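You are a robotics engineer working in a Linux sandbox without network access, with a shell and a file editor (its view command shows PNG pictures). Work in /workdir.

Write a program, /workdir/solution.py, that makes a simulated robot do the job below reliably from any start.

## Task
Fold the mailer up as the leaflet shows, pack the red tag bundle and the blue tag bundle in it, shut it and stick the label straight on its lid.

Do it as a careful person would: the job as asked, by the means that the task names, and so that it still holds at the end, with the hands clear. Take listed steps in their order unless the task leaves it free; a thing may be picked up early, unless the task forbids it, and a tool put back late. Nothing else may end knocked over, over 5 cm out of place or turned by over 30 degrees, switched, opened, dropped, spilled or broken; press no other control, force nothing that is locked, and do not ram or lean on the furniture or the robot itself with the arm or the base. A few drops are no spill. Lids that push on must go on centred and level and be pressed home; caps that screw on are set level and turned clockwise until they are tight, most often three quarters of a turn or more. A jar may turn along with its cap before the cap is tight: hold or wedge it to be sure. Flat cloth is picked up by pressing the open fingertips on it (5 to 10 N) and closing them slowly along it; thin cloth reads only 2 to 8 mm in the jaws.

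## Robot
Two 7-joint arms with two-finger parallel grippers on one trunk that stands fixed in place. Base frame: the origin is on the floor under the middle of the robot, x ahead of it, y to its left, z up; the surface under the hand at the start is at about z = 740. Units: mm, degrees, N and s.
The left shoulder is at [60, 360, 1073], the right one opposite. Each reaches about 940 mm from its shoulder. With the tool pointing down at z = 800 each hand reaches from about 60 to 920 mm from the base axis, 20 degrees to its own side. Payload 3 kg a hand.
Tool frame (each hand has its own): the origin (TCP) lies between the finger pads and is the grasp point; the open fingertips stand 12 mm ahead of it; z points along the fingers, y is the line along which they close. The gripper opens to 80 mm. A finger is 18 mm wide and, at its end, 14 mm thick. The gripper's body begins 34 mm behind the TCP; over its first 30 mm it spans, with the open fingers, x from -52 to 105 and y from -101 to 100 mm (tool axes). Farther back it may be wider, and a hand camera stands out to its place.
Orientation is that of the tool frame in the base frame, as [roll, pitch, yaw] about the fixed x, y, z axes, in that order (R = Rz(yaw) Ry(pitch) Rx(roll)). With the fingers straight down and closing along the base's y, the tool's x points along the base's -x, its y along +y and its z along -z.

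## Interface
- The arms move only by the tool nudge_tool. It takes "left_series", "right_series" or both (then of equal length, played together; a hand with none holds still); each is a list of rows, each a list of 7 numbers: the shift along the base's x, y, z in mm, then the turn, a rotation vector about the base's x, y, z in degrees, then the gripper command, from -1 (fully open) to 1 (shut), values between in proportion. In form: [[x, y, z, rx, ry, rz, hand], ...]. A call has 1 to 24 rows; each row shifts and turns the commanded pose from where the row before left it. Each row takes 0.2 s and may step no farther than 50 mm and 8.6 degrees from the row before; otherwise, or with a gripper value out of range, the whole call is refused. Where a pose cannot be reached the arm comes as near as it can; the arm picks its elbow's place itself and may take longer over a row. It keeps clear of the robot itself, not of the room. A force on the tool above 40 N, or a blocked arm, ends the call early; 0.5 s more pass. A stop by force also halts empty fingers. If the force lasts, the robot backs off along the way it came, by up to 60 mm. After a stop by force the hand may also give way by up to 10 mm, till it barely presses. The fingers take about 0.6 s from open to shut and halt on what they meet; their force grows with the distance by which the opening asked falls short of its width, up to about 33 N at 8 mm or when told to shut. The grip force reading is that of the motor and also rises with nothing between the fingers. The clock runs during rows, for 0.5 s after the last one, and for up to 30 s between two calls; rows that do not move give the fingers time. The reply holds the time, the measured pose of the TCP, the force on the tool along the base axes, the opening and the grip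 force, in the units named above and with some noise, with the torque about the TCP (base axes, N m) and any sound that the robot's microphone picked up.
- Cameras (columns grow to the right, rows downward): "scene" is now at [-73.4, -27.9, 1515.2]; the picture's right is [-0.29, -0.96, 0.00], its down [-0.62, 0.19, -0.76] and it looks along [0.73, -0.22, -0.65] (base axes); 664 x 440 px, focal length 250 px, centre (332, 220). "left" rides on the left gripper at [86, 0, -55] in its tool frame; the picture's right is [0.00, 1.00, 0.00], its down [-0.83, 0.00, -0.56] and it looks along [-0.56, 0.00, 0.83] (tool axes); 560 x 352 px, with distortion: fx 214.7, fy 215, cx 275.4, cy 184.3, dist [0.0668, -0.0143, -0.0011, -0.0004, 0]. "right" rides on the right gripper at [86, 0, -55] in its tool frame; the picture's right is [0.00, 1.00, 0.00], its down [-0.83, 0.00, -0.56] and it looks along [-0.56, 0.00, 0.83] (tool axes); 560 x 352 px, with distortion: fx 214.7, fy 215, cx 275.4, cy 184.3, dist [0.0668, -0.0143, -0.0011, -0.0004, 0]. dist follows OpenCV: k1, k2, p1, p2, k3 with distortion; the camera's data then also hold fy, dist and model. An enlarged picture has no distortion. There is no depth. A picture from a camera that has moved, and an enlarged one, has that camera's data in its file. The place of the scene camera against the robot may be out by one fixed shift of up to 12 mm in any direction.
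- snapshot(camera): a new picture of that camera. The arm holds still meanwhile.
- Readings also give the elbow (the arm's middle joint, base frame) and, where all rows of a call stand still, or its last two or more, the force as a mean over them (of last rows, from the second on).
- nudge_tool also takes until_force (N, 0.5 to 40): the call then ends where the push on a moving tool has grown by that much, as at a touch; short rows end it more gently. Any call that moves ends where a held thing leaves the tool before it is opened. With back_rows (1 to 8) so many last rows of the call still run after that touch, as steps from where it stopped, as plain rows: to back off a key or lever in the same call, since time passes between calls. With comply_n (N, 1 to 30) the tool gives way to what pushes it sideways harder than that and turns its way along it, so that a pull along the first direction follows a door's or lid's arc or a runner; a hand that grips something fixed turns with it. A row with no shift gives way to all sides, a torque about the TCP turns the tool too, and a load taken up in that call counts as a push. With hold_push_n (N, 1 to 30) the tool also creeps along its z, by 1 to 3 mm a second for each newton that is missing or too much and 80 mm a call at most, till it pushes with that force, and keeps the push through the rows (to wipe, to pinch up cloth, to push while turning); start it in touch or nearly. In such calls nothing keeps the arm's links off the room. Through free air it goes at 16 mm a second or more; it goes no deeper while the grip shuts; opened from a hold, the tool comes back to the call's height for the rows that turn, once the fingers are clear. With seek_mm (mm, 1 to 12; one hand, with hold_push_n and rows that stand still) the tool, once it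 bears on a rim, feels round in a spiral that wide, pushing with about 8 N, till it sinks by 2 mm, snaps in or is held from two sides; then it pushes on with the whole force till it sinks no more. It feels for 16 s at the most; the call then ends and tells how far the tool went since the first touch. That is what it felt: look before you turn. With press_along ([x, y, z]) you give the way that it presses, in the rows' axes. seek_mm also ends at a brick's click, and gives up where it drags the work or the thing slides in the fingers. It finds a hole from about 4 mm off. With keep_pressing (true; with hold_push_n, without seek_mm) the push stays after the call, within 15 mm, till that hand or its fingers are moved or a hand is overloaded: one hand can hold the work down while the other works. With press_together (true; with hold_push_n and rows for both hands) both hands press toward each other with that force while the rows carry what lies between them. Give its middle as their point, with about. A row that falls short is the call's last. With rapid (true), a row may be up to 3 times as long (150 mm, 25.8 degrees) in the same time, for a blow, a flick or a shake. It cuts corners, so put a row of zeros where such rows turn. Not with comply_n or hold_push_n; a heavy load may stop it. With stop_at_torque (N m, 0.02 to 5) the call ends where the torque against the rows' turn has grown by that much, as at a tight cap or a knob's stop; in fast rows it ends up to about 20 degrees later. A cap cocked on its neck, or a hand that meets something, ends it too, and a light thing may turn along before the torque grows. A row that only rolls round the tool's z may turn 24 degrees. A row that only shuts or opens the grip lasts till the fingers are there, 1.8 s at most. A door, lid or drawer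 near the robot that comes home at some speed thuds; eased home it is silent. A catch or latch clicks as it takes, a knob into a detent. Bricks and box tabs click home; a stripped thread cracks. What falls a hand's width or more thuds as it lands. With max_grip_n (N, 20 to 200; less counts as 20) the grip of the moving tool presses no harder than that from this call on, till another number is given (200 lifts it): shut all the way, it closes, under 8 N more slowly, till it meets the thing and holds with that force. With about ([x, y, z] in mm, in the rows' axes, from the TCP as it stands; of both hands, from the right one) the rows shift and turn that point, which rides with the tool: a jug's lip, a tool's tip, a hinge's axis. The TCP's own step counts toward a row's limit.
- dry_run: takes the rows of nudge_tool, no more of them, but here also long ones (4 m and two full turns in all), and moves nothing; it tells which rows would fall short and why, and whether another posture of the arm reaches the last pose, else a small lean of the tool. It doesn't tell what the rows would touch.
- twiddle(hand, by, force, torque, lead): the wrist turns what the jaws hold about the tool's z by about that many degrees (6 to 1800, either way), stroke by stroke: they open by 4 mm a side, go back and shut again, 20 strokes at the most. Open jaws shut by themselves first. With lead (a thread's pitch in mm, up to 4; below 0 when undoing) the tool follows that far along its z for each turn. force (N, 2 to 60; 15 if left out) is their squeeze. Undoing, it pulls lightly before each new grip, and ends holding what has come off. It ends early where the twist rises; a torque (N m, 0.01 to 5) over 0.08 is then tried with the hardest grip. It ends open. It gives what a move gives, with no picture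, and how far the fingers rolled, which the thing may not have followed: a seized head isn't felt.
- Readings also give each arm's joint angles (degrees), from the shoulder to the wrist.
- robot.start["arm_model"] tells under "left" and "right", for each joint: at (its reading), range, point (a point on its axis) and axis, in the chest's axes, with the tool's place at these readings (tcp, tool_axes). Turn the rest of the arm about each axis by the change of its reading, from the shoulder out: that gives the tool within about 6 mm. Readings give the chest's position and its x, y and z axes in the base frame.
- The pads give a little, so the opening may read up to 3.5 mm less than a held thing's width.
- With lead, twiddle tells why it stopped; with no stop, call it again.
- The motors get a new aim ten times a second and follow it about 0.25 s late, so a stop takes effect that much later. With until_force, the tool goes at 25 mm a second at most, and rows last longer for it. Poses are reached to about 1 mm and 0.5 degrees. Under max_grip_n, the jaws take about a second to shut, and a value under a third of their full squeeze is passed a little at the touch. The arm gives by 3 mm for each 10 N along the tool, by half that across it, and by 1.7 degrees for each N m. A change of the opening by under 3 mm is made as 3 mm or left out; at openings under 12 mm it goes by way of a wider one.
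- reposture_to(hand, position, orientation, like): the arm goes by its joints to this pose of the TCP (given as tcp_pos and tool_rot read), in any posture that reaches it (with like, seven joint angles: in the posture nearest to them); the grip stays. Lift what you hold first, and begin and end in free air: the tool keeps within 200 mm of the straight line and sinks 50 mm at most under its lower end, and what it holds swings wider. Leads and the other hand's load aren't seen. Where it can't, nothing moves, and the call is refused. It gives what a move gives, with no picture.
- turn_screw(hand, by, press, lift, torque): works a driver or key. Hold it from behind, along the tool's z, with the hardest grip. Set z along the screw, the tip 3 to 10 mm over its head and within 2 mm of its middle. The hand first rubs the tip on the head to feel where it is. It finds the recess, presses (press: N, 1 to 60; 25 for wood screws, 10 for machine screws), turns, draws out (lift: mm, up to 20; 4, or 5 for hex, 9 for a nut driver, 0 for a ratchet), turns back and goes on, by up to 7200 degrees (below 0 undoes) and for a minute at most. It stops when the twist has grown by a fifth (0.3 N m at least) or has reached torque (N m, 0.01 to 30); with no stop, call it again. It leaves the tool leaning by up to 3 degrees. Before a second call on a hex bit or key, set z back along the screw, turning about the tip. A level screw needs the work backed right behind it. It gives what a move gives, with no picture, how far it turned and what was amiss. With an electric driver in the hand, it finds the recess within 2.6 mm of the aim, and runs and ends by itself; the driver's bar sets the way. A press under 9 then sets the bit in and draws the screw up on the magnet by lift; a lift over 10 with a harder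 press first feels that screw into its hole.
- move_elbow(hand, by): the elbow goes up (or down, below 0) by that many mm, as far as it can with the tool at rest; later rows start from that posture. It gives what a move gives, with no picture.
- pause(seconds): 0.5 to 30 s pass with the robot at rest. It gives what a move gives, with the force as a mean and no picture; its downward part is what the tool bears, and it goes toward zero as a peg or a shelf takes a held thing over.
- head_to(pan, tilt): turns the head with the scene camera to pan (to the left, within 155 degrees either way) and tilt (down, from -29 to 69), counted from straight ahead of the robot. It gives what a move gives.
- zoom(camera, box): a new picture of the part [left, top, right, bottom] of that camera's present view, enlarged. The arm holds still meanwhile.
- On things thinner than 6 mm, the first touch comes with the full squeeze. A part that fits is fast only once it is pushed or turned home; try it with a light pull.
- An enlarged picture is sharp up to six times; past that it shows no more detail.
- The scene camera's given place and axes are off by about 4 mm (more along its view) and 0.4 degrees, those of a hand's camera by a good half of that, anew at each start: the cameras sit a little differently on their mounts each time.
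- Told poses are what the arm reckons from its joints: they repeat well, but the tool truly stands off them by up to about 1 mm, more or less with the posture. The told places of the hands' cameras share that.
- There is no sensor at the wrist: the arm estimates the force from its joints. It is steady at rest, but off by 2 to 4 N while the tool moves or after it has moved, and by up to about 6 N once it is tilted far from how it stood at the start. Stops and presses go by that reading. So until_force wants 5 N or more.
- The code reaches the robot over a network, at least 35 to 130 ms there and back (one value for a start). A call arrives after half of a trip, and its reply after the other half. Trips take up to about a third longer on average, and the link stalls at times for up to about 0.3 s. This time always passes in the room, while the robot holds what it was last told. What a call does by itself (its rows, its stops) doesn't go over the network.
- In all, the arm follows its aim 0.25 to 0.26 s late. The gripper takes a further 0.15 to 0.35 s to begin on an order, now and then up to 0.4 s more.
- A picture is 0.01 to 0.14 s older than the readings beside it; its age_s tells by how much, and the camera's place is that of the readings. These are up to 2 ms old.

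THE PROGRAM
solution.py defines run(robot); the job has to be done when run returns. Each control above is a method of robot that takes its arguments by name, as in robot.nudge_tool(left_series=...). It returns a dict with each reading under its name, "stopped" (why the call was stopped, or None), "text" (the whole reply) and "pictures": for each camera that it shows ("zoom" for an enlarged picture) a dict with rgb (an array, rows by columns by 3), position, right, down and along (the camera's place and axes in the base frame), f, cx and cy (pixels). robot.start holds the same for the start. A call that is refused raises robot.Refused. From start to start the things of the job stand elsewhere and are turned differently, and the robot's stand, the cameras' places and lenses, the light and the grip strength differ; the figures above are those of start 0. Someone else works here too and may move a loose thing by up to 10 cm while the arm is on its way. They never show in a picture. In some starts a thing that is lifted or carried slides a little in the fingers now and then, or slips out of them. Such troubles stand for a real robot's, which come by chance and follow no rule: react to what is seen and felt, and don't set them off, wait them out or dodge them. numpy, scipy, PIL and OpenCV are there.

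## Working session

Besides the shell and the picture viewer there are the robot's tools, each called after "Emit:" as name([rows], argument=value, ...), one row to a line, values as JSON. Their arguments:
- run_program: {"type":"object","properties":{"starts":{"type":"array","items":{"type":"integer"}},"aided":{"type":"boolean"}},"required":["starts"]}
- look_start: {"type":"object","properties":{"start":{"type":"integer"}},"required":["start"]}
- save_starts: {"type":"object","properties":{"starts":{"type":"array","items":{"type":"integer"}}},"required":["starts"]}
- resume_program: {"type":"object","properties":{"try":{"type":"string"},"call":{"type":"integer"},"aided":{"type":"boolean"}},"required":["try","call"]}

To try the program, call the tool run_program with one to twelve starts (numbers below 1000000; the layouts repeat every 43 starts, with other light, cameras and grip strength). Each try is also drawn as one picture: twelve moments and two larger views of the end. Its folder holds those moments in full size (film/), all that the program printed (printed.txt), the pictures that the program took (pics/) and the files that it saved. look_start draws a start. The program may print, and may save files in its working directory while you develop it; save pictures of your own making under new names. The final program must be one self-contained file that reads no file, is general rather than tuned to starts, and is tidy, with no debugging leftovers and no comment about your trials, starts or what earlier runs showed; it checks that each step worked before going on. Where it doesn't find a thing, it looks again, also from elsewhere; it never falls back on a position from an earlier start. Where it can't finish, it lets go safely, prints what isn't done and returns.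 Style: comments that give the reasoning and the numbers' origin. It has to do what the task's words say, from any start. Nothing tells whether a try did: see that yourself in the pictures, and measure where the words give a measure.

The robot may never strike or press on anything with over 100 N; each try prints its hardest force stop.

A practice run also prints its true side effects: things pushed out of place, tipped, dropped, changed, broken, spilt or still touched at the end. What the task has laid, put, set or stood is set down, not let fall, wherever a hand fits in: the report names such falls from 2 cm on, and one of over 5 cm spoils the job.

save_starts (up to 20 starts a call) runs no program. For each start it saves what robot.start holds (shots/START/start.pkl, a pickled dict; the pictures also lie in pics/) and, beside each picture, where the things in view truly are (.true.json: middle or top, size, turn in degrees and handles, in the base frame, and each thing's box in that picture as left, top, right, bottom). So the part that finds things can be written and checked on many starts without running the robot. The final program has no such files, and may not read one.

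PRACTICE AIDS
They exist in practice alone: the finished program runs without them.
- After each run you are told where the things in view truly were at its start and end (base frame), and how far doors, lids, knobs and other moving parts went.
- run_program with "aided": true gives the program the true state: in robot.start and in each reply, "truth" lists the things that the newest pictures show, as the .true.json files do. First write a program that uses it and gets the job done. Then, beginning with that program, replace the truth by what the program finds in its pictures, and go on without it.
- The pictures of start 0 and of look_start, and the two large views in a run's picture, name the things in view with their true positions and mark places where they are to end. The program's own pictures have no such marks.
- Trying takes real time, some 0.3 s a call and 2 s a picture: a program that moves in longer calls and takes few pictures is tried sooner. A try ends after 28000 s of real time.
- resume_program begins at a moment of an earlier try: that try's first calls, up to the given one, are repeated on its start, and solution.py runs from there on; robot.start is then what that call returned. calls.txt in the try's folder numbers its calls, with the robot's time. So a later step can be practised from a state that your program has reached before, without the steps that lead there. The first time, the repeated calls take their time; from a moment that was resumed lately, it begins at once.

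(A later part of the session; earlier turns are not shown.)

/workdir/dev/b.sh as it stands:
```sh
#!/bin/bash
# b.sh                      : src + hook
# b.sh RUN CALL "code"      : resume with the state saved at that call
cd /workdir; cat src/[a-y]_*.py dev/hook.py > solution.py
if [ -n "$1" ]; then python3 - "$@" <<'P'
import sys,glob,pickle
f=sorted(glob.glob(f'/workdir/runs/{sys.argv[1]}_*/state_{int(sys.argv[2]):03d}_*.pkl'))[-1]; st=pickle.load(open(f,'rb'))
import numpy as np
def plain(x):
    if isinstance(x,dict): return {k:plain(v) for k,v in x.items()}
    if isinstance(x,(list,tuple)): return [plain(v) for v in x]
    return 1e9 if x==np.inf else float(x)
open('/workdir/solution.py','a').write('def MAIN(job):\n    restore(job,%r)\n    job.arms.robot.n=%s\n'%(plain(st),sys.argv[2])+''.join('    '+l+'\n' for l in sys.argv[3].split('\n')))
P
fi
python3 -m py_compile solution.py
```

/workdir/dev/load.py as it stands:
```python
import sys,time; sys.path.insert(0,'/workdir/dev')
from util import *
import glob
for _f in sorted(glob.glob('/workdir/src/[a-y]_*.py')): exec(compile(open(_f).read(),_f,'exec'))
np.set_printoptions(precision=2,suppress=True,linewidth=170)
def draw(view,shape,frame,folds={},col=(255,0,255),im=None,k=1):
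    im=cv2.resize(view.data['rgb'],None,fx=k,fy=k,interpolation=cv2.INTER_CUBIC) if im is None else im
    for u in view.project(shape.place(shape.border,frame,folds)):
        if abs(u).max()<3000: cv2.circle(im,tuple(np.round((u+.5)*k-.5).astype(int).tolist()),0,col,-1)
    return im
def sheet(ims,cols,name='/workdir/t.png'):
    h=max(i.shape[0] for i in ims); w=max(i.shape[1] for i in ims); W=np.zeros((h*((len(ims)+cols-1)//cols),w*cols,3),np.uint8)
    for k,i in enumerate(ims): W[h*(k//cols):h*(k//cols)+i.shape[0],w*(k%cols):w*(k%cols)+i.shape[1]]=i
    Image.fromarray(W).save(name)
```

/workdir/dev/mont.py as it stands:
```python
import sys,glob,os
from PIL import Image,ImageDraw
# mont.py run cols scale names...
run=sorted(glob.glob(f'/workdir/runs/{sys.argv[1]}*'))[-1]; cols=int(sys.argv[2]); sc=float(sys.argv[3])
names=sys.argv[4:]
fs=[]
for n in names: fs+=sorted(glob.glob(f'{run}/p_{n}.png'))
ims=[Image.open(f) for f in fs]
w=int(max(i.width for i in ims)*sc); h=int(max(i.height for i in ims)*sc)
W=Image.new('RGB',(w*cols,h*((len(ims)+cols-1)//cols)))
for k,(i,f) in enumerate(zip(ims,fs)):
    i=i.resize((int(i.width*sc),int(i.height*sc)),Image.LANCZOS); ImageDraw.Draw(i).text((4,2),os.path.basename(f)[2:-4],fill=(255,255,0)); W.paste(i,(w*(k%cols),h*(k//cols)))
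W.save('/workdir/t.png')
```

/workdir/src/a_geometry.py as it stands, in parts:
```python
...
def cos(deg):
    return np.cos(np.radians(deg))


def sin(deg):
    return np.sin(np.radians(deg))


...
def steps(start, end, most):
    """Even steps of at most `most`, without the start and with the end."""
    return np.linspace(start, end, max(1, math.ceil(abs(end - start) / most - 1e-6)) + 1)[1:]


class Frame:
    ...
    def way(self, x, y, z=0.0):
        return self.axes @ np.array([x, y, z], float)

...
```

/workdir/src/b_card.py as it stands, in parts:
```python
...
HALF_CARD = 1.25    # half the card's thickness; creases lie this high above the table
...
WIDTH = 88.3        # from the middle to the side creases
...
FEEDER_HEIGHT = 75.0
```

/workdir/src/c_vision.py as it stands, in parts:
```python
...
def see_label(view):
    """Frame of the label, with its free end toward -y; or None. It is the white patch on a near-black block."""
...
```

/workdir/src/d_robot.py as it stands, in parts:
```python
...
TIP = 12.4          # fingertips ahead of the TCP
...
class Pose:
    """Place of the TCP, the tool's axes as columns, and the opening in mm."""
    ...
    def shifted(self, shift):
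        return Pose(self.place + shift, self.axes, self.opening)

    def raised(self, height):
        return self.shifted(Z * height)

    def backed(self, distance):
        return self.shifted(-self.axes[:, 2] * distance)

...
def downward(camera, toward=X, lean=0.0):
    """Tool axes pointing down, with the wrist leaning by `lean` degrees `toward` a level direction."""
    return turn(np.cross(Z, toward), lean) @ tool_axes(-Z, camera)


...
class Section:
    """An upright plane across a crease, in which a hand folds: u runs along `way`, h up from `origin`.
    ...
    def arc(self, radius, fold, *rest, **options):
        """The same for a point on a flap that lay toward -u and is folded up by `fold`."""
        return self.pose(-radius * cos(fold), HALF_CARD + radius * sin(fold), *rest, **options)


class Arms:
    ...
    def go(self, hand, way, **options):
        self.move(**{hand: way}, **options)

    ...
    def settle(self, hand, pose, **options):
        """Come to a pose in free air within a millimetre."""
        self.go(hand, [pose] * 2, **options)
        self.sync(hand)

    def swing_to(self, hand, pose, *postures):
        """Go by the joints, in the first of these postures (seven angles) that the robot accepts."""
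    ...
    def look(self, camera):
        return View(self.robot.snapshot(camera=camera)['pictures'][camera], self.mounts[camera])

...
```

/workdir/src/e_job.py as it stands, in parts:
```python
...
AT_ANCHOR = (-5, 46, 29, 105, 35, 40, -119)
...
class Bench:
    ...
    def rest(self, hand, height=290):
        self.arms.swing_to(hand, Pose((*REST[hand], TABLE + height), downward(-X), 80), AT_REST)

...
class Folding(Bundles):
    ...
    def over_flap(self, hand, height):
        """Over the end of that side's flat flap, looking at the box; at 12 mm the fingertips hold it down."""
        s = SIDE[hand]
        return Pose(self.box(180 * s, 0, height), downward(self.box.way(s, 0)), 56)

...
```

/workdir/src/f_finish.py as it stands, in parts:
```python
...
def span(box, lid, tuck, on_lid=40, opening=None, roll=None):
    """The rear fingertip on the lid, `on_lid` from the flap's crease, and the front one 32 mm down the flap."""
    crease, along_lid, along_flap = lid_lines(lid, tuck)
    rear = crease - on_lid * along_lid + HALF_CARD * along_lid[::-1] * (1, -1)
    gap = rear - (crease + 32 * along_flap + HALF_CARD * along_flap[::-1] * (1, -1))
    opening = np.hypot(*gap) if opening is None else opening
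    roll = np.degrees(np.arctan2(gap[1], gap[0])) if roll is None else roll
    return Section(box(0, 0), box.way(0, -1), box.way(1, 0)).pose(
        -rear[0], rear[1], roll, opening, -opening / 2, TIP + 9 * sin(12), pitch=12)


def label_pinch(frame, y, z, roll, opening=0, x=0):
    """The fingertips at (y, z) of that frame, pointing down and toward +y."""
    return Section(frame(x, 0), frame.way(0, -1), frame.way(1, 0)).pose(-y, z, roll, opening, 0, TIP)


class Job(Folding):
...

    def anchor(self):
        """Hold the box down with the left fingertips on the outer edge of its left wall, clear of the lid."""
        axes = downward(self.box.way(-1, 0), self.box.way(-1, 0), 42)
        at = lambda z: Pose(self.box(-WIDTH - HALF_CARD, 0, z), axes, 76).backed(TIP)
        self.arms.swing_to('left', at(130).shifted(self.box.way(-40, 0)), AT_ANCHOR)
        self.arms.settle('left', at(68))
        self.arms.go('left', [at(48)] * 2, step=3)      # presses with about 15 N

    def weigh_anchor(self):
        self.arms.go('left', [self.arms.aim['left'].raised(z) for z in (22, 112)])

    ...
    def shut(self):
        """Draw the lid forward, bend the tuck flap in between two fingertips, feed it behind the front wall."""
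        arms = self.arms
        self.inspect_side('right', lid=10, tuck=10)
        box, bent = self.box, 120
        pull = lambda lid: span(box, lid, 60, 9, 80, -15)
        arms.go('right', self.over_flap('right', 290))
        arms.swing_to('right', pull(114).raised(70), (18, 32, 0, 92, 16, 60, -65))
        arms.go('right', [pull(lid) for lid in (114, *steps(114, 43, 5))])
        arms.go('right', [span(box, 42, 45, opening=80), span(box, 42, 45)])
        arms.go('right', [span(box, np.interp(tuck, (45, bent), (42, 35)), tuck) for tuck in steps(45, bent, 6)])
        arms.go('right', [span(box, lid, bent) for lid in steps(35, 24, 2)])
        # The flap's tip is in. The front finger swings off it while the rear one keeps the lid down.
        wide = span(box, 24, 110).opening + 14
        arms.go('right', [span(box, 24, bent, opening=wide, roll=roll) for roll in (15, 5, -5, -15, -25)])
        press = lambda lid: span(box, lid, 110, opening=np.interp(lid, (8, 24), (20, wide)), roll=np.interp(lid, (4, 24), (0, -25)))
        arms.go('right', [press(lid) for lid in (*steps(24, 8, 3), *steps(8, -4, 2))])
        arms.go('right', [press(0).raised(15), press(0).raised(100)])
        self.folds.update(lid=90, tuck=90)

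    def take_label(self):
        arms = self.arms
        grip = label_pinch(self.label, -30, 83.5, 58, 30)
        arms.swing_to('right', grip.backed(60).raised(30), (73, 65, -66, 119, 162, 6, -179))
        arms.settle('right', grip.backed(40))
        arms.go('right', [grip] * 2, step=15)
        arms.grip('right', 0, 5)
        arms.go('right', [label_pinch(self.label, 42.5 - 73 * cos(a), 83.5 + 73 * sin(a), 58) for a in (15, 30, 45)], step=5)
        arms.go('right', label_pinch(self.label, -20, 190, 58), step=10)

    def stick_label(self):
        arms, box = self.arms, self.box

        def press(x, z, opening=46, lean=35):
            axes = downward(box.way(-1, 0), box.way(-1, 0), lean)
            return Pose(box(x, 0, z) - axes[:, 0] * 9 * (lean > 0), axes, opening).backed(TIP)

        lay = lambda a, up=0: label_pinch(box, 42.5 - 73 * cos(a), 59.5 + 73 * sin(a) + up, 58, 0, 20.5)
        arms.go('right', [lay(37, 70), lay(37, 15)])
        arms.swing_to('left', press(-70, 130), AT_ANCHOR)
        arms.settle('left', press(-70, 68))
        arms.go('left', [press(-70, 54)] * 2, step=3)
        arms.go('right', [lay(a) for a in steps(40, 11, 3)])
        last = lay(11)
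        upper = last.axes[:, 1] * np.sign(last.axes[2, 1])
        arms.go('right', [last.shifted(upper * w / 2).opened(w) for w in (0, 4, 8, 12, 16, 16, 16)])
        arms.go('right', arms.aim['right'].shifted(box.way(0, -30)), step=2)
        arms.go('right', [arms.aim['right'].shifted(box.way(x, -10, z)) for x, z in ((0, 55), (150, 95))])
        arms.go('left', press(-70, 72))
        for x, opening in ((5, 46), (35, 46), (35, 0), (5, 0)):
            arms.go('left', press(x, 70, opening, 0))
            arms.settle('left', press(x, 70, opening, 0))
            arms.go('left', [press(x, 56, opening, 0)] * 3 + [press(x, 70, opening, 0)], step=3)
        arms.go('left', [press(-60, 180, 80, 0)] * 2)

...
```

```bash
cd /workdir; cat dev/chk.py | cut -c1-250; cat dev/fake.py | cut -c1-250; cat dev/kin.py | cut -c1-200; cat dev/lay3.py | cut -c1-200
```

```text
"""Offline clearance check: python3 dev/chk.py starts [V=1]"""
import sys,os,pickle
exec(open('/workdir/dev/load.py').read())
exec(open('/workdir/dev/fake.py').read().replace('class Refused','class Refused'))
def boxd(Q,lo,hi):
    d=np.maximum(np.array(lo)-Q,Q-np.array(hi)); return np.linalg.norm(np.maximum(d,0),axis=-1)+np.minimum(d.max(-1),0)
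LAY=pickle.load(open('/tmp/lay3.pkl','rb'))
class F2(Fake):
    def reset(s): super().reset(); s.log.update(feeder=999,leaf=999,plate=999)
    def watch(s):
        super().watch(); L=s.log; lay=s.lay
        for h in ARM:
            c=spheres(h,s.q[h],s.w[h]); P=c[:,:3]; r=c[:,3]
            L['feeder']=min(L['feeder'],(boxd(lay['feeder'].to_own(P),(-60,-59,0),(60,59,75))-r).min())
            L['plate']=min(L['plate'],(boxd(P,(lay['edge']+108,lay['yp']-35,740),(lay['edge']+302,lay['yp']+110,765))-r).min())
            Q=lay['leaf'].to_own(P); u=Q[:,0]*cos(20)-Q[:,2]*sin(20); v=Q[:,0]*sin(20)+Q[:,2]*cos(20)
            L['leaf']=min(L['leaf'],(boxd(np.c_[u,Q[:,1],v],(0,-210,0),(150,210,282))-r).min())
        L['wall']=min(999,*[(c[:,1]-c[:,3]).min()-(lay['yp']-1067) for c in [spheres('right',s.q['right'],s.w['right'])]],L.get('w2',999)); L['w2']=L['wall']
    def report(s,tag):
        L=s.log; o=[]
        if L['gap'][0]<45: o.append('gap %.0f %s'%L['gap'])
        for h in ARM:
            if L[h][0]<8: o.append('%s %.0f@%d'%(h[0],*L[h]))
        for k,lim in(('feeder',15),('leaf',20),('plate',5),('wall',20),('low',10)):
            if L[k]<lim: o.append('%s %.0f'%(k,L[k]))
        if L['err']>1: o.append('err %.0f'%L['err'])
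        if VERB: print(tag,o,'gap %.0f'%L['gap'][0],*[str(s.q[h].round().astype(int).tolist()).replace(' ','') for h in ARM])
        elif o: s.out.append(tag+':'+','.join(o))
        s.reset()
    def reply(s):
        r=super().reply()
        if getattr(s,'bundle',0) and s.w['left']<5: r['left_gripper_width']=39
        return r
    def nudge_tool(s,**k):
        if 'max_grip_n' in k: s.bundle=k['max_grip_n']<100
        return super().nudge_tool(**k)
def check(st):
    T=truth(st); lay=LAY[st]; fr=lambda n:Frame(*T[n]['centre'][:2],T[n]['yaw'])
    lay=dict(lay,feeder=fr('label feeder'),leaf=Frame(*lay['leaf']))
    S=start(st); rb=F2({h:S[h+'_joint angles'] for h in ARM}); rb.lay=lay; rb.out=[]
    class J(Job):
        def survey(j):
            for h in HANDS: j.rest(h,460)
            j.edge=lay['edge']; j.leaflet=lay['foot']; j.box=fr('mailer'); j.label=fr('label'); j.bundles={c:fr(c+' tag bundle') for c in('red','blue')}
            j.arms.look=lambda c:None; next(j.hand_views())
        def follow_blank(j): return 0
        def measure(j,*a,**k): pass
        def see_label_near(j,*a,**k): pass
    g=Job.run.__globals__
    job=J(rb); g['see_bundles']=lambda v,c,e:[job.bundles[c]]
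    class FakeFit:
        def __init__(f,views,shape,frame,*a,**k): f.frame=frame; f.support=999; f.bare=0; f.mounts={}
    g['Fit']=FakeFit
    def wrapm(n):
        f=getattr(job,n)
        def w(*a,**k):
            rb.report('>'+n); r=f(*a,**k); rb.report(n+(' '+a[0][0] if a and isinstance(a[0],str) else '')); return r
        setattr(job,n,w)
    for n in 'survey park_bundles bring_to_edge calibrate front_wall take_lid crease_front back_wall ears raise_side roll_side change_sides wing crease_tuck pack shut take_label stick_label'.split(): wrapm(n)
    try: job.run()
    except Trouble as e: rb.out.append('TROUBLE '+str(e))
    return '%d e%d lf%d: '%(st,lay['edge'],lay['foot']-lay['edge'])+' | '.join(rb.out)
if __name__=='__main__':
    import multiprocessing as mp
    ss=range(43) if sys.argv[1]=='all' else list(map(int,sys.argv[1].split(',')))
    with mp.Pool(min(len(ss),os.cpu_count())) as p:
        for o in p.imap(check,ss): print(o)
"""Kinematic stand-in for the robot and clearance models, for offline design."""
import sys; sys.path.insert(0,'/workdir/dev')
from util import start
import numpy as np, math
from scipy.spatial.transform import Rotation as Rot
exec(open('/workdir/dev/kin.py').read())
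ST=start(9); ARM={h:Arm(ST['arm_model'][h]) for h in('left','right')}
def spheres(h,q,w):
    p,R,P,A=ARM[h].fk(q); x,y,z=R.T; out=[]
    def seg(a,b,r,name):
        n=max(2,int(np.linalg.norm(b-a)/22)+1)
        out.extend((*(a+(b-a)*t),r,name) for t in np.linspace(0,1,n))
    seg(P[1]-[0,0,333],P[1],75,0); seg(P[1],P[2],68,1); seg(P[3]-A[3]*55,P[3]+A[3]*55,60,2); seg(P[4]-A[4]*384*np.sign(A[4]@(P[4]-P[3])),P[4],62,3)
    seg(P[4]-A[5]*50,P[4]+A[5]*50,52,4); seg(p-z*245,p-z*135,52,5)
    seg(p-z*68-y*72,p-z*68+y*72,38,6); seg(p-z*66-x*25,p-z*66+x*88,27,7)
    for s in(1,-1): seg(p+z*3+s*y*(w/2+7),p-z*30+s*y*(w/2+12),11,8)
    return np.array(out)
PART='base upper elbow fore wrist flange hand cam finger'.split()
def gap(ql,wl,qr,wr):
    a,b=spheres('left',ql,wl),spheres('right',qr,wr)
    d=np.linalg.norm(a[:,None,:3]-b[None,:,:3],axis=2)-a[:,3,None]-b[None,:,3]; i,j=np.unravel_index(d.argmin(),d.shape)
    return d.min(),PART[int(a[i,4])]+'/'+PART[int(b[j,4])]
def margin(h,q):
    lim=ARM[h].lim; m=np.minimum(q-lim[:,0],lim[:,1]-q); m=np.r_[m,abs(q[5])+5]; return m.min(),m.argmin()+1
import os; VERB=os.environ.get('V')
class Refused(Exception): pass
class Fake:
    Refused=Refused
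    def __init__(s,q=None):
        s.q={h:np.array(q[h] if q else ST[h+'_joint angles'],float) for h in ARM}; s.w={h:80. for h in ARM}; s.reset()
        s.start=dict(s.reply(),arm_model=ST['arm_model'],pictures={})
    def reset(s): s.log=dict(gap=(999,''),left=(999,0),right=(999,0),err=0,low=999,wall=999)
    def watch(s):
        L=s.log; L['gap']=min(L['gap'],gap(s.q['left'],s.w['left'],s.q['right'],s.w['right']))
        for h in ARM:
            L[h]=min(L[h],margin(h,s.q[h])); c=spheres(h,s.q[h],s.w[h]); L['wall']=min(L['wall'],(c[:,1]-c[:,3]).min()+570); c=c[(c[:,4]>0)&(c[:,4]<6)]; L['low']=min(L['low'],(c[:,2]-c[:,3]).min()-740)
    def report(s,tag):
        L=s.log; print('%-10s gap %4.0f %-13s L %3.0f@%d R %3.0f@%d low %3.0f wall %3.0f e%.0f'%(tag,*L['gap'],*L['left'],*L['right'],L['low'],L['wall'],L['err']),*[str(s.q[h].round().astype(int).tolist()).replace(' ','') for h in ARM if VERB]) if VE
    def reply(s):
        r=dict(stopped=None,text='time_s',truth=[])
        for h in ARM:
            p,R,P,_=ARM[h].fk(s.q[h]); r.update({h+'_tcp_pos':p,h+'_tool_rot':Rot.from_matrix(R).as_euler('xyz',degrees=True),h+'_wrist_force':np.zeros(3),h+'_torque':np.zeros(3),h+'_gripper_width':max(s.w[h],2.8),h+'_gripper_force':0,h+'_joint angle
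        return r
    def nudge_tool(s,left_series=None,right_series=None,**kw):
        rows={h:v for h,v in(('left',left_series),('right',right_series)) if v}; cur={h:ARM[h].fk(s.q[h])[:2] for h in rows}
        for k in range(len(next(iter(rows.values())))):
            for h,v in rows.items():
                r=np.array(v[k]); cur[h]=(cur[h][0]+r[:3],Rot.from_rotvec(np.radians(r[3:6])).as_matrix()@cur[h][1]); s.w[h]=40*(1-r[6])
                if abs(r[:6]).max()>0: s.q[h],e=ARM[h].ik(s.q[h],*cur[h]); s.log['err']=max(s.log['err'],e)
            s.watch()
        return s.reply()
    def reposture_to(s,hand,position,orientation,like=None):
        q0=s.q[hand]; like=np.array(like if like is not None else q0,float)
        q,e=ARM[hand].ik(like,np.array(position),Rot.from_euler('xyz',orientation,degrees=True).as_matrix(),pull=like,n=150); s.log['err']=max(s.log['err'],e)
        for t in np.linspace(0,1,8): s.q[hand]=q0+(q-q0)*t; s.watch()
        return s.reply()
    def pause(s,**k): return s.reply()
    def head_to(s,**k): return s.reply()
class Arm:
    def __init__(s,m):
        s.at=np.array(m['at']); s.lim=np.array(m['range']); s.pt=np.array(m['point'])+[0,0,1073]; s.ax=np.array(m['axis']); s.ax/=np.linalg.norm(s.ax,axis=1)[:,None]
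        s.tcp=np.array(m['tcp'])+[0,0,1073]; s.R0=np.array(m['tool_axes']).T
    def fk(s,q):
        R=np.eye(3); t=np.zeros(3); P=[]; A=[]
        for p,a,d in zip(s.pt,s.ax,np.radians(q-s.at)):
            P.append(R@p+t); A.append(R@a)
            K=np.array([[0,-a[2],a[1]],[a[2],0,-a[0]],[-a[1],a[0],0]]); Q=np.eye(3)+np.sin(d)*K+(1-np.cos(d))*K@K
            t=t+R@(p-Q@p); R=R@Q
        return R@s.tcp+t,R@s.R0,np.array(P),np.array(A)
    def ik(s,q,p,R,pull=None,n=60):
        q=np.array(q,float)
        for _ in range(n):
            p0,R0,P,A=s.fk(q); e=np.r_[(p-p0)/300,Rot.from_matrix(R@R0.T).as_rotvec()]
            J=np.vstack([np.cross(A,p0-P).T/300,A.T]); Ji=J.T@np.linalg.inv(J@J.T+1e-4*np.eye(6))
            dq=Ji@e
            if pull is not None: dq+=(np.eye(7)-Ji@J)@np.radians(pull-q)*.3
            dq*=min(1,.2/max(abs(dq).max(),1e-9)); q=np.clip(q+np.degrees(dq),*s.lim.T)
            if abs(dq).max()<2e-4: break
        return q,np.linalg.norm(e)*300
    def follow(s,q,poses,step=30,turn=6):
        p0,R0,_,_=s.fk(q); out=[]
        for p,R,*_ in poses:
            v=Rot.from_matrix(R@R0.T).as_rotvec(); n=max(1,math.ceil(np.linalg.norm(p-p0)/step),math.ceil(np.degrees(np.linalg.norm(v))/turn))
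            for k in range(1,n+1): q,e=s.ik(q,p0+(p-p0)*k/n,Rot.from_rotvec(v*k/n).as_matrix()@R0)
            p0,R0=p,R; out.append((q,e))
        return out
exec(open('/workdir/dev/load.py').read())
L=pickle.load(open('/tmp/lay.pkl','rb')); out={}; ims=[]
for s in range(43):
    v=View(start(s)['pictures']['scene']); e=285 if s==30 else 285+50*round((L[s][0]-285)/50)
    m=ndimage.binary_opening((v.from_above(v.paper)>.5)&(MAP[...,0]>e+330)&(abs(MAP[...,1])<420),np.ones((3,3)))
    tb=v.from_above(v.table)>.5
    # foot points: paper with table just before it
    f=m&np.roll(tb,3,0)&np.roll(tb,6,0)&~np.roll(m,1,0); P=MAP[f][:,:2]
    best=(0,)
    rng=np.random.default_rng(0)
    for _ in range(400):
        a,b=P[rng.choice(len(P),2)]
        if abs(a[1]-b[1])<40 or abs((a[0]-b[0])/(a[1]-b[1]))>.2: continue
        k=(a[0]-b[0])/(a[1]-b[1]); inl=abs(P[:,0]-a[0]-k*(P[:,1]-a[1]))<4
        if inl.sum()>best[0]: best=(inl.sum(),k,a,P[inl])
    n,k,a,Q=best; ym=(Q[:,1].min()+Q[:,1].max())/2
    bl=v.from_above(v.blue,20)>.5; bl&=(MAP[...,0]>e+100)&(MAP[...,0]<e+310)&(MAP[...,1]>300)&(MAP[...,1]<540)
    lb,c=ndimage.label(ndimage.binary_closing(bl,np.ones((5,5)))); sz=[(np.ptp(MAP[lb==i][:,0]),MAP[lb==i][:,1].mean()) for i in range(1,c+1)]; yp=347+50*round((max(sz)[1]-347)/50) if sz and max(sz)[0
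    out[s]=dict(edge=e,leaf=(a[0]+k*(ym-a[1]),ym,-np.degrees(np.arctan(k))),foot=Q[:,0].min(),yp=yp)
    print(s,e,'%d/%d'%(Q[:,0].min()-e,min(9999,see_leaflet(v,e)-e)),'y%d w%d a%d'%(ym,np.ptp(Q[:,1]),out[s]['leaf'][2]),yp,end=' | ')
pickle.dump(out,open('/tmp/lay3.pkl','wb'))
```

```bash
cd /workdir; cat dev/s5.py | cut -c1-240; cat runs/089_*/printed.txt | cut -c1-170 | tail -50; ls runs/08[5-9]_*/ | grep png | head -40
```

```text
def label_pinch(L,y,z,rho,w=0,x=0):
    "the fingertips at (y,z) of the frame L, pointing toward +y and down"
    return Flap(L(x,0,0),L.d(0,-1),L.d(1,0)).pose(-y,z,rho,w,0,TIP)
def take_label(b,L,rho=58):
    b.M=L; go=lambda l,**k:b.move(right=l,**k)
    p,R,_=label_pinch(L,-30.5,75,rho)
    posture(b,'right',(p-R[:,2]*60+Z*30,R),[-5,40,-10,110,110,40,-170]); b.joints()
    go([(p-R[:,2]*40,R,30)]*2); b.sync(['right']); go([(p,R,30)]*2,step=15); mark(b,'at','right','r',name='l0')
    go([(p,R,0)]*5); mark(b,'pinch','right','r',name='l1'); print(b.T['label'])
    for a in(15,30,45):
        go([label_pinch(L,42.5-73*cs(a)[0],75+73*cs(a)[1],rho)]*2,step=5); mark(b,'peel','right','r',name='l%d'%a); print(b.T['label'])
    go([label_pinch(L,-20,190,rho)]*2,step=10); mark(b,'up','right','r',name='l9'); print(b.T['label'])
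def lab(b,G):
    t=b.T['label']; print('    label',G.inv(t['centre']),'yaw',wrap(t['yaw']-G.yaw),'tilt',t['tilt'],np.array(t['foot_top_z'])-740)
def put_label(b,G,rho=58,X=20.5):
    b.M=G; go=lambda l,**k:b.move(right=l,**k); hold=lambda l,**k:b.move(left=l,**k)
    def press(x,z,w=46,lean=35):
        R=tool(G,(-1,0),(-1,0),lean); return G(x,0,z)-R[:,2]*TIP+R[:,0]*-9*(lean>0),R,w
    at=lambda a,dz=0,w=0:label_pinch(G,42.5-73*cs(a)[0],59.5+73*cs(a)[1]+dz,rho,w,X)
    go([at(37,70),at(37,15)])
    posture(b,'left',press(-70,130),[-5,46,29,105,35,40,-119]); hold([press(-70,68)]*2); b.sync(['left']); hold([press(-70,54)]*2,step=3); mark(b,'hold','right')
    go([at(a) for a in lin(40,11,3)]); mark(b,'lay','right','r'); lab(b,G)
    p,R,_=at(11); c=R[:,1]*np.sign(R[2,1])
    go([(p+c*t/2,R,t) for t in(0,4,8,12,16,16,16)])
    for d in(3,6,9,12,18,30): go([(p+c*8+G.d(0,-d,0),R,16)]*2,step=2); mark(b,'slide','right',name='n%d'%d); lab(b,G)
    go([(p+G.d(0,-40,60),),(p+G.d(150,-40,100),)]); mark(b,'off','right','r',name='n99'); lab(b,G)
    hold([press(-70,72)])
    for x,w in((5,46),(35,46),(35,0),(5,0)):
        hold([press(x,70,w,0)]*3); b.sync(['left']); hold([press(x,56,w,0)]*3,step=3); mark(b,'press',hs='l'); hold([press(x,70,w,0)])
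    hold([press(-60,180,80,0)]); mark(b,'done','left',name='o'); lab(b,G)
hold l -69.6,1.4,73.3 e0.1,1.4,4.0 F-1.5,-2.1,9.3 w45.6 g0 | r 21.1,-26.7,125.0 e0.6,-0.4,-0.0 F0.9,0.5,-1.3 w0.2 g40
    @589,-55,741 y-111 t0
lay r 20.6,-40.1,80.5 e0.1,-0.4,0.5 F-0.5,0.5,-1.8 w0.2 g40
    @589,-55,741 y-111 t0
    label [19.9  1.2 69. ] yaw 0.0 tilt 7 [59. 79.]
slide l -69.5,1.4,73.3 e0.2,1.4,4.0 F-1.7,-1.9,9.3 w45.6 g0 | r 20.6,-38.5,87.2 e0.1,-0.1,0.4 F-0.8,-0.4,-1.5 w16.6 g0
    @589,-55,741 y-112 t0
    label [19.3 -0.1 69. ] yaw -1.0 tilt 14 [59. 79.]
slide l -69.5,1.5,73.3 e0.2,1.5,4.0 F-1.4,-1.8,9.0 w45.6 g0 | r 20.7,-41.4,87.3 e0.2,0.0,0.5 F0.7,0.6,-2.0 w16.6 g0
    @589,-55,741 y-112 t0
    label [19.7 -1.  68. ] yaw -1.0 tilt 13 [59. 77.]
slide l -69.5,1.5,73.3 e0.2,1.5,4.0 F-1.6,-1.9,9.1 w45.6 g0 | r 20.7,-44.2,87.5 e0.2,0.2,0.7 F-0.4,-0.4,-2.0 w16.6 g0
    @589,-55,741 y-112 t0
    label [19.7 -1.  68. ] yaw -1.0 tilt 12 [59. 76.]
slide l -69.5,1.5,73.3 e0.2,1.5,4.0 F-1.7,-1.7,9.1 w45.6 g0 | r 20.9,-47.1,87.2 e0.4,0.3,0.4 F-0.7,-0.3,-2.7 w16.6 g0
    @589,-55,741 y-112 t0
    label [19.7 -1.  67. ] yaw -1.0 tilt 11 [59. 74.]
slide l -69.5,1.5,73.3 e0.2,1.5,4.0 F-1.6,-1.8,9.2 w45.6 g0 | r 21.3,-53.8,87.2 e0.8,-0.4,0.4 F-0.5,1.6,-3.3 w16.6 g0
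    @589,-55,741 y-112 t0
    label [20. -2. 58.] yaw -1.0 tilt 3 [56. 60.]
slide l -69.5,1.5,73.3 e0.3,1.5,4.0 F-1.6,-1.8,9.0 w45.6 g0 | r 21.1,-66.2,87.6 e0.6,-0.8,0.8 F0.8,-0.3,-2.3 w16.6 g0
    @589,-55,741 y-112 t0
    label [20. -2. 58.] yaw -1.0 tilt 3 [56. 60.]
off r 171.1,-80.1,180.1 e0.6,-0.4,0.1 F-2.6,-0.4,-2.8 w16.6 g0
    []
    label [20. -2. 58.] yaw -1.0 tilt 3 [56. 60.]
press l 5.1,-0.1,71.2 e0.1,-0.1,2.8 F0.1,-2.2,6.3 w45.5 g0
press l 35.4,0.7,71.5 e0.4,0.7,3.1 F-0.4,-0.3,5.4 w45.7 g0
press l 35.2,-0.1,70.8 e0.2,-0.1,2.4 F0.0,-0.6,4.2 w0.0 g28
press l 4.5,-0.1,70.6 e-0.5,-0.1,2.2 F-1.9,-0.7,3.1 w0.0 g29
done l -60.8,-1.4,192.8 e-0.8,-1.4,0.4 F1.0,1.7,0.4 w79.6 g0 | r 170.7,-79.7,179.9 e0.2,-0.0,-0.1 F0.0,-0.9,-2.1 w16.6 g0
    []
    label [20.6 -0.7 58. ] yaw 0.0 tilt 2 [56. 60.]
film.png
p_front.png
p_s.png
p_side.png
p_sidez.png
p_top.png
p_z.png
film.png
p_s.png
film.png
p_f1.png
p_f2.png
p_l0.png
p_l1.png
p_l15.png
p_l30.png
p_l45.png
p_l9.png
p_s.png
p_z.png
film.png
p_m0.png
p_m11.png
p_m20.png
p_m30.png
p_m37.png
p_n0.png
p_n12.png
p_n25.png
p_n6.png
p_n99.png
film.png
p_n12.png
p_n18.png
p_n3.png
p_n30.png
p_n6.png
p_n9.png
p_n99.png
p_o.png
```

```bash
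cd /workdir; cat runs/087_*/printed.txt | cut -c1-200 | tail -24; python3 dev/mont.py 085 3 0.75 'side*' 'top' 'front' 'z' ; cp t.png t0.png; python3 dev/mont.py 087 3 0.75 'l*'
```

```text
 l q[-17, -18, 2, 145, 1, 54, -16] el[40, 350, 1399] r q[73, 65, -66, 119, 162, 6, -179] el[219, -94, 1177]
at r 0.1,-41.2,81.5 e0.1,-0.2,-0.1 F0.2,-0.2,-3.1 w30.1 g0
    []
pinch r -0.2,-39.8,90.3 e-0.2,1.2,8.7 F0.2,3.4,15.1 w0.4 g40
    []
{'name': 'label', 'centre': [730.0, -439.0, 822.0], 'size': [60.0, 85.0, 0.0], 'yaw': -119.0, 'tilt': 0, 'foot_top_z': [815.0, 829.0]}
peel r 0.3,-38.8,100.5 e0.3,-0.3,0.0 F0.2,0.0,-1.5 w0.2 g39
    []
{'name': 'label', 'centre': [730.0, -440.0, 827.0], 'size': [60.0, 85.0, 0.0], 'yaw': -119.0, 'tilt': 14, 'foot_top_z': [815.0, 839.0]}
peel r -0.5,-31.4,118.3 e-0.5,-0.2,0.2 F-1.0,-0.3,-1.4 w0.2 g40
    []
{'name': 'label', 'centre': [734.0, -441.0, 836.0], 'size': [60.0, 85.0, 0.0], 'yaw': -119.0, 'tilt': 29, 'foot_top_z': [815.0, 857.0]}
peel r -0.2,-19.8,133.1 e-0.2,-0.2,-0.1 F0.2,0.5,-0.7 w0.2 g40
    []
{'name': 'label', 'centre': [741.0, -445.0, 847.0], 'size': [60.0, 85.0, 0.0], 'yaw': -119.0, 'tilt': 38, 'foot_top_z': [821.0, 872.0]}
up r -0.2,-31.2,197.1 e-0.2,-0.7,0.5 F0.7,0.5,-2.6 w0.2 g40
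    []
{'name': 'label', 'centre': [732.0, -440.0, 911.0], 'size': [60.0, 85.0, 0.0], 'yaw': -119.0, 'tilt': 38, 'foot_top_z': [886.0, 936.0]}
z  []
```

View /workdir/t0.png

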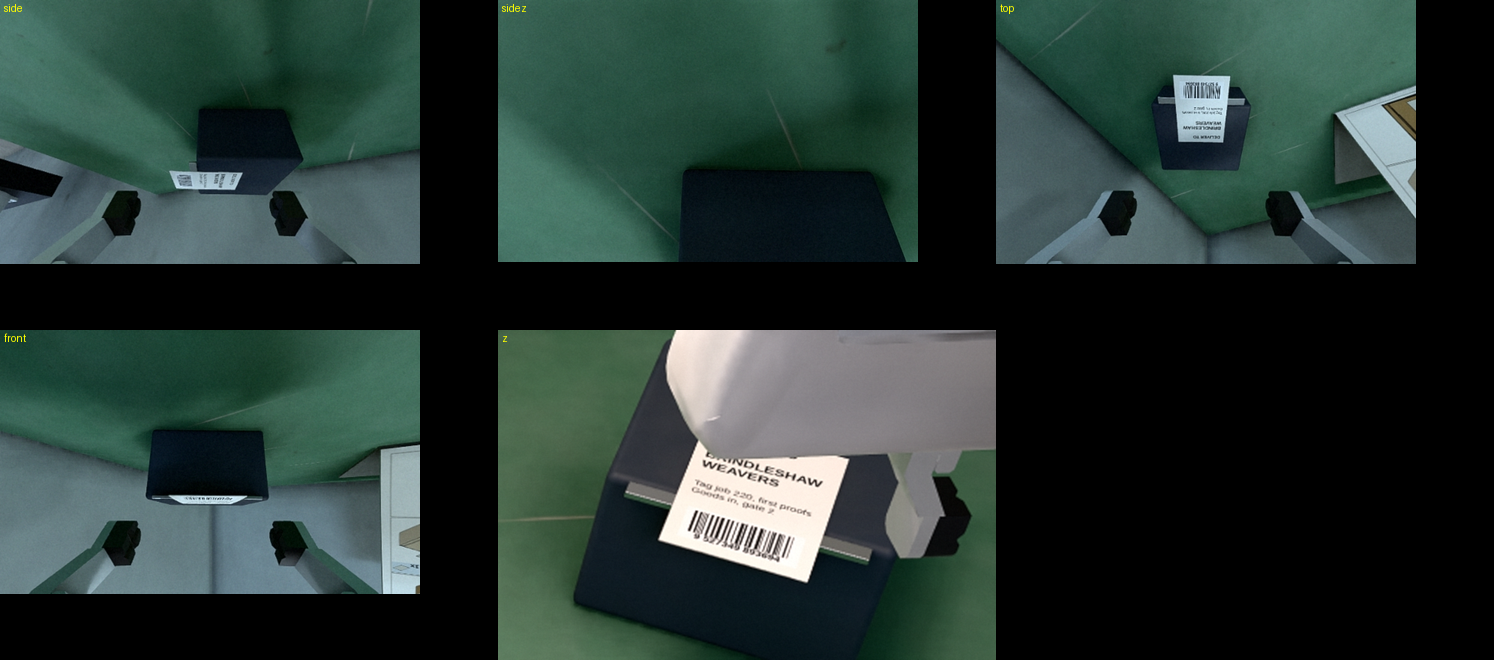

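```bash
cd /workdir; python3 - <<'E'
p='src/f_finish.py'; s=open(p).read()
old=s[s.index("    def anchor(self):"):s.index("    def weigh_anchor(self):")]
new='''    def anchor(self):
        """Hold the box down with the left fingertips on the outer edge of its left wall, clear of the lid."""
        # With less lean the two wrists meet; with more, the box creeps out from under the fingertips.
        axes = downward(self.box.way(-1, 0), self.box.way(-1, 0), 38)
        at = lambda z: Pose(self.box(-WIDTH, 0, z), axes, 76).backed(TIP)
        self.arms.swing_to('left', at(130).shifted(self.box.way(-40, 0)), AT_ANCHOR)
        self.arms.settle('left', at(68))
        self.arms.go('left', [at(52)] * 2, step=3)      # presses with about 15 N

'''
s=s.replace(old,new)
s=s.replace("""        arms.go('right', self.over_flap('right', 290))
        arms.swing_to('right', pull(114)""","""        arms.go('right', self.over_flap('right', 290))
        self.anchor()
        arms.swing_to('right', pull(114)""")
s=s.replace("""        self.folds.update(lid=90, tuck=90)

""","""        self.folds.update(lid=90, tuck=90)
        self.weigh_anchor()

""")
open(p,'w').write(s)
E
dev/b.sh 102 276 "job.rest('left')
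trace_all(job,('scene',),'l')
job.shut()
job.arms.wait(30)
peek(job,'end',('scene','right'),hs='')"
```

```text
(no output)
```

Emit:
resume_program(try="runs/102_start9", call=276, aided=true)

```text
start 9: the program ran to its end; ended at 670 s after 34 calls; force stops 0; side effects: none; picture: runs/105_start9/film.png
truly, at the start (base frame, mm): mailer middle [561.0, -145.0, 741.0], turned -88.0 degrees; red tag bundle middle [630.0, 182.0, 748.0], turned -117.0 degrees; mailer inside top [565.0, -145.0, 743.0], turned -88.0 degrees; blue tag bundle middle [755.0, 134.0, 748.0], turned -159.0 degrees; label middle [728.0, -439.0, 815.0], turned -119.0 degrees; mailer right back ear middle [646.0, -251.0, 741.0], turned to 0.0 degrees (shut 90.0, open 0.0); mailer right wall top middle [566.0, -294.0, 741.0], turned to 0.0 degrees (shut 90.0, open 0.0); mailer right inner wall middle [567.0, -326.0, 741.0], turned to 0.0 degrees (shut 90.0, open 0.0); mailer right outer wall middle [565.0, -262.0, 741.0], turned to -0.0 degrees (shut 90.0, open 0.0); mailer right lid wing middle [728.0, -238.0, 741.0], turned to 0.0 degrees (shut 90.0, open 0.0); mailer right front ear middle [483.0, -257.0, 741.0], turned to -0.0 degrees (shut 90.0, open 0.0); mailer back wall middle [644.0, -143.0, 741.0], turned to -0.0 degrees (shut 90.0, open 0.0); label feeder middle [764.0, -458.0, 777.0], turned -119.0 degrees; mailer lid middle [724.0, -140.0, 741.0], turned to -0.0 degrees (shut 90.0, open 0.0); mailer left inner wall middle [555.0, 35.0, 741.0], turned to 0.0 degrees (shut 90.0, open 0.0); mailer front wall middle [479.0, -148.0, 741.0], turned to 0.0 degrees (shut 90.0, open 0.0)
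truly, at the end (base frame, mm): mailer middle [601.0, -61.0, 741.0], turned -107.0 degrees; blue tag bundle middle [592.0, -87.0, 751.0], turned 162.0 degrees; label middle [728.0, -439.0, 815.0], turned -119.0 degrees; mailer left wall top middle [626.0, 20.0, 799.0], turned to 90.0 degrees (shut 90.0, open 0.0); mailer lid middle [602.0, -61.0, 796.0], turned to 91.5 degrees (shut 90.0, open 0.0); mailer left lid wing middle [625.0, 13.0, 776.0], turned to 88.9 degrees (shut 90.0, open 0.0); mailer left outer wall middle [627.0, 24.0, 770.0], turned to 89.5 degrees (shut 90.0, open 0.0); mailer left inner wall middle [625.0, 17.0, 771.0], turned to 89.3 degrees (shut 90.0, open 0.0); mailer tuck flap middle [552.0, -46.0, 769.0], turned to 88.0 degrees (shut 90.0, open 0.0); mailer front wall middle [549.0, -45.0, 770.0], turned to 89.3 degrees (shut 90.0, open 0.0); mailer left front ear middle [597.0, 29.0, 769.0], turned to 89.5 degrees (shut 90.0, open 0.0); mailer right wall top middle [576.0, -143.0, 799.0], turned to 88.5 degrees (shut 90.0, open 0.0); mailer right lid wing middle [580.0, -135.0, 776.0], turned to 89.1 degrees (shut 90.0, open 0.0); mailer back wall middle [653.0, -77.0, 770.0], turned to 90.7 degrees (shut 90.0, open 0.0); mailer right inner wall middle [578.0, -139.0, 771.0], turned to 90.8 degrees (shut 90.0, open 0.0); mailer right front ear middle [547.0, -134.0, 769.0], turned to 89.5 degrees (shut 90.0, open 0.0)
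truly, parts that move: mailer right back ear turns from 90 (shut) to 0 (open) degrees: 0 at the start, 0 to 0 on the way, 0 at the end; mailer right wall top turns from 90 (shut) to 0 (open) degrees: 0 at the start, 0 to 88.5 on the way, 88.5 at the end; mailer right inner wall turns from 90 (shut) to 0 (open) degrees: 0 at the start, 0 to 90.8 on the way, 90.8 at the end; mailer right outer wall turns from 90 (shut) to 0 (open) degrees: -0 at the start, -0 to 89.5 on the way, 89.5 at the end; mailer right lid wing turns from 90 (shut) to 0 (open) degrees: 0 at the start, 0 to 89.1 on the way, 89.1 at the end; mailer right front ear turns from 90 (shut) to 0 (open) degrees: -0 at the start, -0 to 89.5 on the way, 89.5 at the end; mailer back wall turns from 90 (shut) to 0 (open) degrees: -0 at the start, -0 to 91.3 on the way, 90.7 at the end; mailer lid turns from 90 (shut) to 0 (open) degrees: -0 at the start, -10.6 to 91.5 on the way, 91.5 at the end
  281 measure r err -0.1,1.2,-0.7 n140 b0.00 L~-10 T~59 | BW=91 FW=90 LLW=88 LWT=90 L=-11 RFE=90 RIW=91 RLW=89 ROW=90 RWT=88 TF=58
  > t02m l [-469.1 -269.   290.2] e[0.1 0.1 0.2] F[ 1.3 -1.3 -0.4] w44.5 
       BW=91 FW=90 LLW=88 L=-11 RFE=90 RIW=91 RLW=89 ROW=90 RWT=88 TF=58 @-0.1,1.2,-0.7 t0
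  > t03s l [-135.9    0.4  140.1] e[0. 0. 0.] F[-2.  -0.1  0.6] w44.5 
       BW=91 FW=90 LFE=90 LIW=89 LLW=88 LOW=90 LWT=90 L=-11 RLW=89 RWT=88 TF=58 @-0.1,1.2,-0.7 t0
  > t04m l [-96.1  -0.3  77.5] e[-0.2 -0.3 -0.3] F[-0.5  0.4  1.1] w76.6 
       BW=91 FW=90 LFE=90 LIW=89 LLW=88 LOW=90 LWT=90 L=-11 RLW=89 RWT=88 TF=58 @-0.1,1.2,-0.7 t0
  > t05m l [-96.9   0.5  68.4] e[-1.   0.5  6.6] F[-2.5 -5.5 14. ] w76.6 
       BW=91 FW=90 LFE=90 LIW=89 LLW=88 LOW=90 LWT=90 L=-11 RIW=91 RWT=88 TF=58 @-0.1,1.2,-0.7 t0
  > t06s l [-97.3   0.7  68.1] e[-1.4  0.7  6.3] F[-3.  -5.6 13.8] w76.6 
       BW=91 FW=90 LFE=90 LIW=89 LLW=88 LOW=90 LWT=90 L=-11 RIW=91 RLW=89 TF=58 @-0.1,1.2,-0.7 t0
  > t07m l [-97.1   0.7  68.1] e[-1.2  0.7  6.3] F[-2.8 -5.  13.5] w76.6 
       BW=91 FW=90 LFE=90 LIW=89 LLW=88 LOW=90 LWT=90 L=45 RLW=89 RWT=88 TF=58 @-0.1,1.2,-0.7 t0
  > t08m l [-97.3   1.3  67.6] e[-1.4  1.3  5.8] F[-1.5 -1.3 11.1] w76.6 
       BW=91 FW=90 LFE=90 LIW=89 LLW=88 LOW=90 LWT=90 L=44 RLW=89 RWT=88 TF=58 @1.7,-1.4,-2.7 t0
  > t09m l [-97.    1.5  67.6] e[-1.1  1.5  5.8] F[-0.4  1.  11. ] w76.3 
       BW=91 FW=90 LFE=90 LIW=89 LLW=88 LOW=90 LWT=90 L=55 RLW=89 RWT=88 TF=117 @2.1,0.8,-0.7 t0
  > t10m l [-97.3   1.5  67.4] e[-1.3  1.5  5.6] F[-1.7  1.9  9. ] w76.3 
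       BW=91 FW=90 LFE=90 LIW=89 LLW=88 LOW=90 LWT=90 L=66 RLW=89 RWT=88 TF=116 @1.9,1.7,-0.7 t0
  > t11m l [-97.3   1.4  66.7] e[-1.4  1.4  4.9] F[-2.6  0.9  8.6] w76.4 
       BW=91 FW=89 LFE=90 LIW=89 LLW=88 LOW=90 LWT=90 L=63 RLW=89 RWT=88 TF=104 @3.7,-0.9,-2.7 t0
  > t12m l [-96.8   0.7  65.9] e[-0.9  0.7  4.1] F[-1.3 -1.2  8.4] w76.6 
       BW=91 FW=89 LFE=90 LIW=89 LLW=89 LOW=90 LWT=90 L=92 RLW=89 RWT=88 TF=88 @3.9,5.5,-0.7 t0
  > t13m l [-96.8   0.7  65.9] e[-0.9  0.7  4.1] F[-1.2 -1.7  9.1] w76.6 
       BW=91 FW=89 LFE=90 LIW=89 LLW=89 LOW=90 LWT=90 L=92 RLW=89 RWT=88 TF=88 @3.9,5.5,-0.7 t0
  > t14m l [-96.5  -0.4 173.2] e[-0.5 -0.4 -0.6] F[-1.2 -0.3 -0.8] w76.6 
       BW=91 FW=89 LFE=90 LIW=89 LLW=89 LOW=90 LWT=90 L=92 RLW=89 RWT=88 TF=88 @3.9,5.5,-0.7 t0
307 shut q [ 23.  18.   7. 122.  12.  32. -54.]
  > end 
       BW=91 FW=89 LFE=90 LIW=89 LLW=89 LOW=90 LWT=90 L=92 RLW=89 RWT=88 TF=88 @3.9,5.5,-0.7 t0
```

```bash
cd /workdir; python3 - <<'E'
p='src/f_finish.py'; s=open(p).read()
s=s.replace("the front one 32 mm down the flap","the front one 25 mm down the flap").replace("crease + 32 * along_flap","crease + 25 * along_flap")
old=s[s.index("        arms.go('right', [span(box, lid, bent) for lid in steps(35, 24, 2)])"):s.index("        arms.go('right', [press(0).raised(15)")]
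new='''        arms.go('right', [span(box, lid, bent) for lid in steps(35, 21, 2)])
        # The flap's tip is 13 mm in. The front finger swings off it while the rear one takes the lid on down.
        press = lambda lid: span(box, lid, bent, opening=np.interp(lid, (4, 12), (20, 54)),
                                 roll=np.interp(lid, (2, 15, 21), (0, -18, 12)))
        arms.go('right', [press(21)] * 2 + [press(lid) for lid in (*steps(21, 15, 1.5), *steps(15, -4, 2))])
'''
s=s.replace(old,new)
old=s[s.index("    def take_label(self):"):s.index("    def stick_label(self):")]
new='''    def take_label(self):
        """Lift the label's free end on the lower pad till it lies flat there, pinch it and peel the label off."""
        arms = self.arms
        self.rest('right')
        arms.go('right', [Pose(self.label(0, -20, 200), downward(-Y), 80)] * 2)
        self.label = see_label(arms.look('right'))
        roll = 58
        # The label bends 28 mm from its free end; that end rests 11 mm up the pad.
        section = Section(self.label(0, -14.2, FEEDER_HEIGHT - HALF_CARD), self.label.way(0, 1), self.label.way(1, 0))
        lift = lambda fold, opening: section.arc(28.3, fold, -roll, opening, -opening / 2, TIP - 11)
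        outside = lift(-15, 44).shifted(self.label.way(0, -25))
        self.rest('right')
        arms.swing_to('right', outside.raised(70), (73, 65, -66, 119, 162, 6, -179))
        arms.settle('right', outside)
        arms.go('right', [lift(fold, 44) for fold in (-15, *steps(-15, 90 - roll, 8))], step=8)
        arms.go('right', [lift(90 - roll, opening) for opening in (36, 28, 20, 12, 4, 0, 0, 0, 0)])
        peel = lambda a: label_pinch(self.label, 42.5 - 73 * cos(a), 83.5 + 73 * sin(a), roll)
        arms.go('right', [peel(a) for a in (15, 30, 45)], step=5)
        arms.go('right', label_pinch(self.label, -20, 190, roll), step=10)

'''
s=s.replace(old,new)
open(p,'w').write(s)
E
dev/b.sh 102 276 "job.rest('left')
job.shut()
peek(job,'end',('scene','right'),hs='')
job.inspect_side('right')
trace_all(job,('scene',),'r')
job.box0=job.box; job.box=job.label
job.take_label()
print(job.arms.robot.T['label'])"
```

```text
(no output)
```

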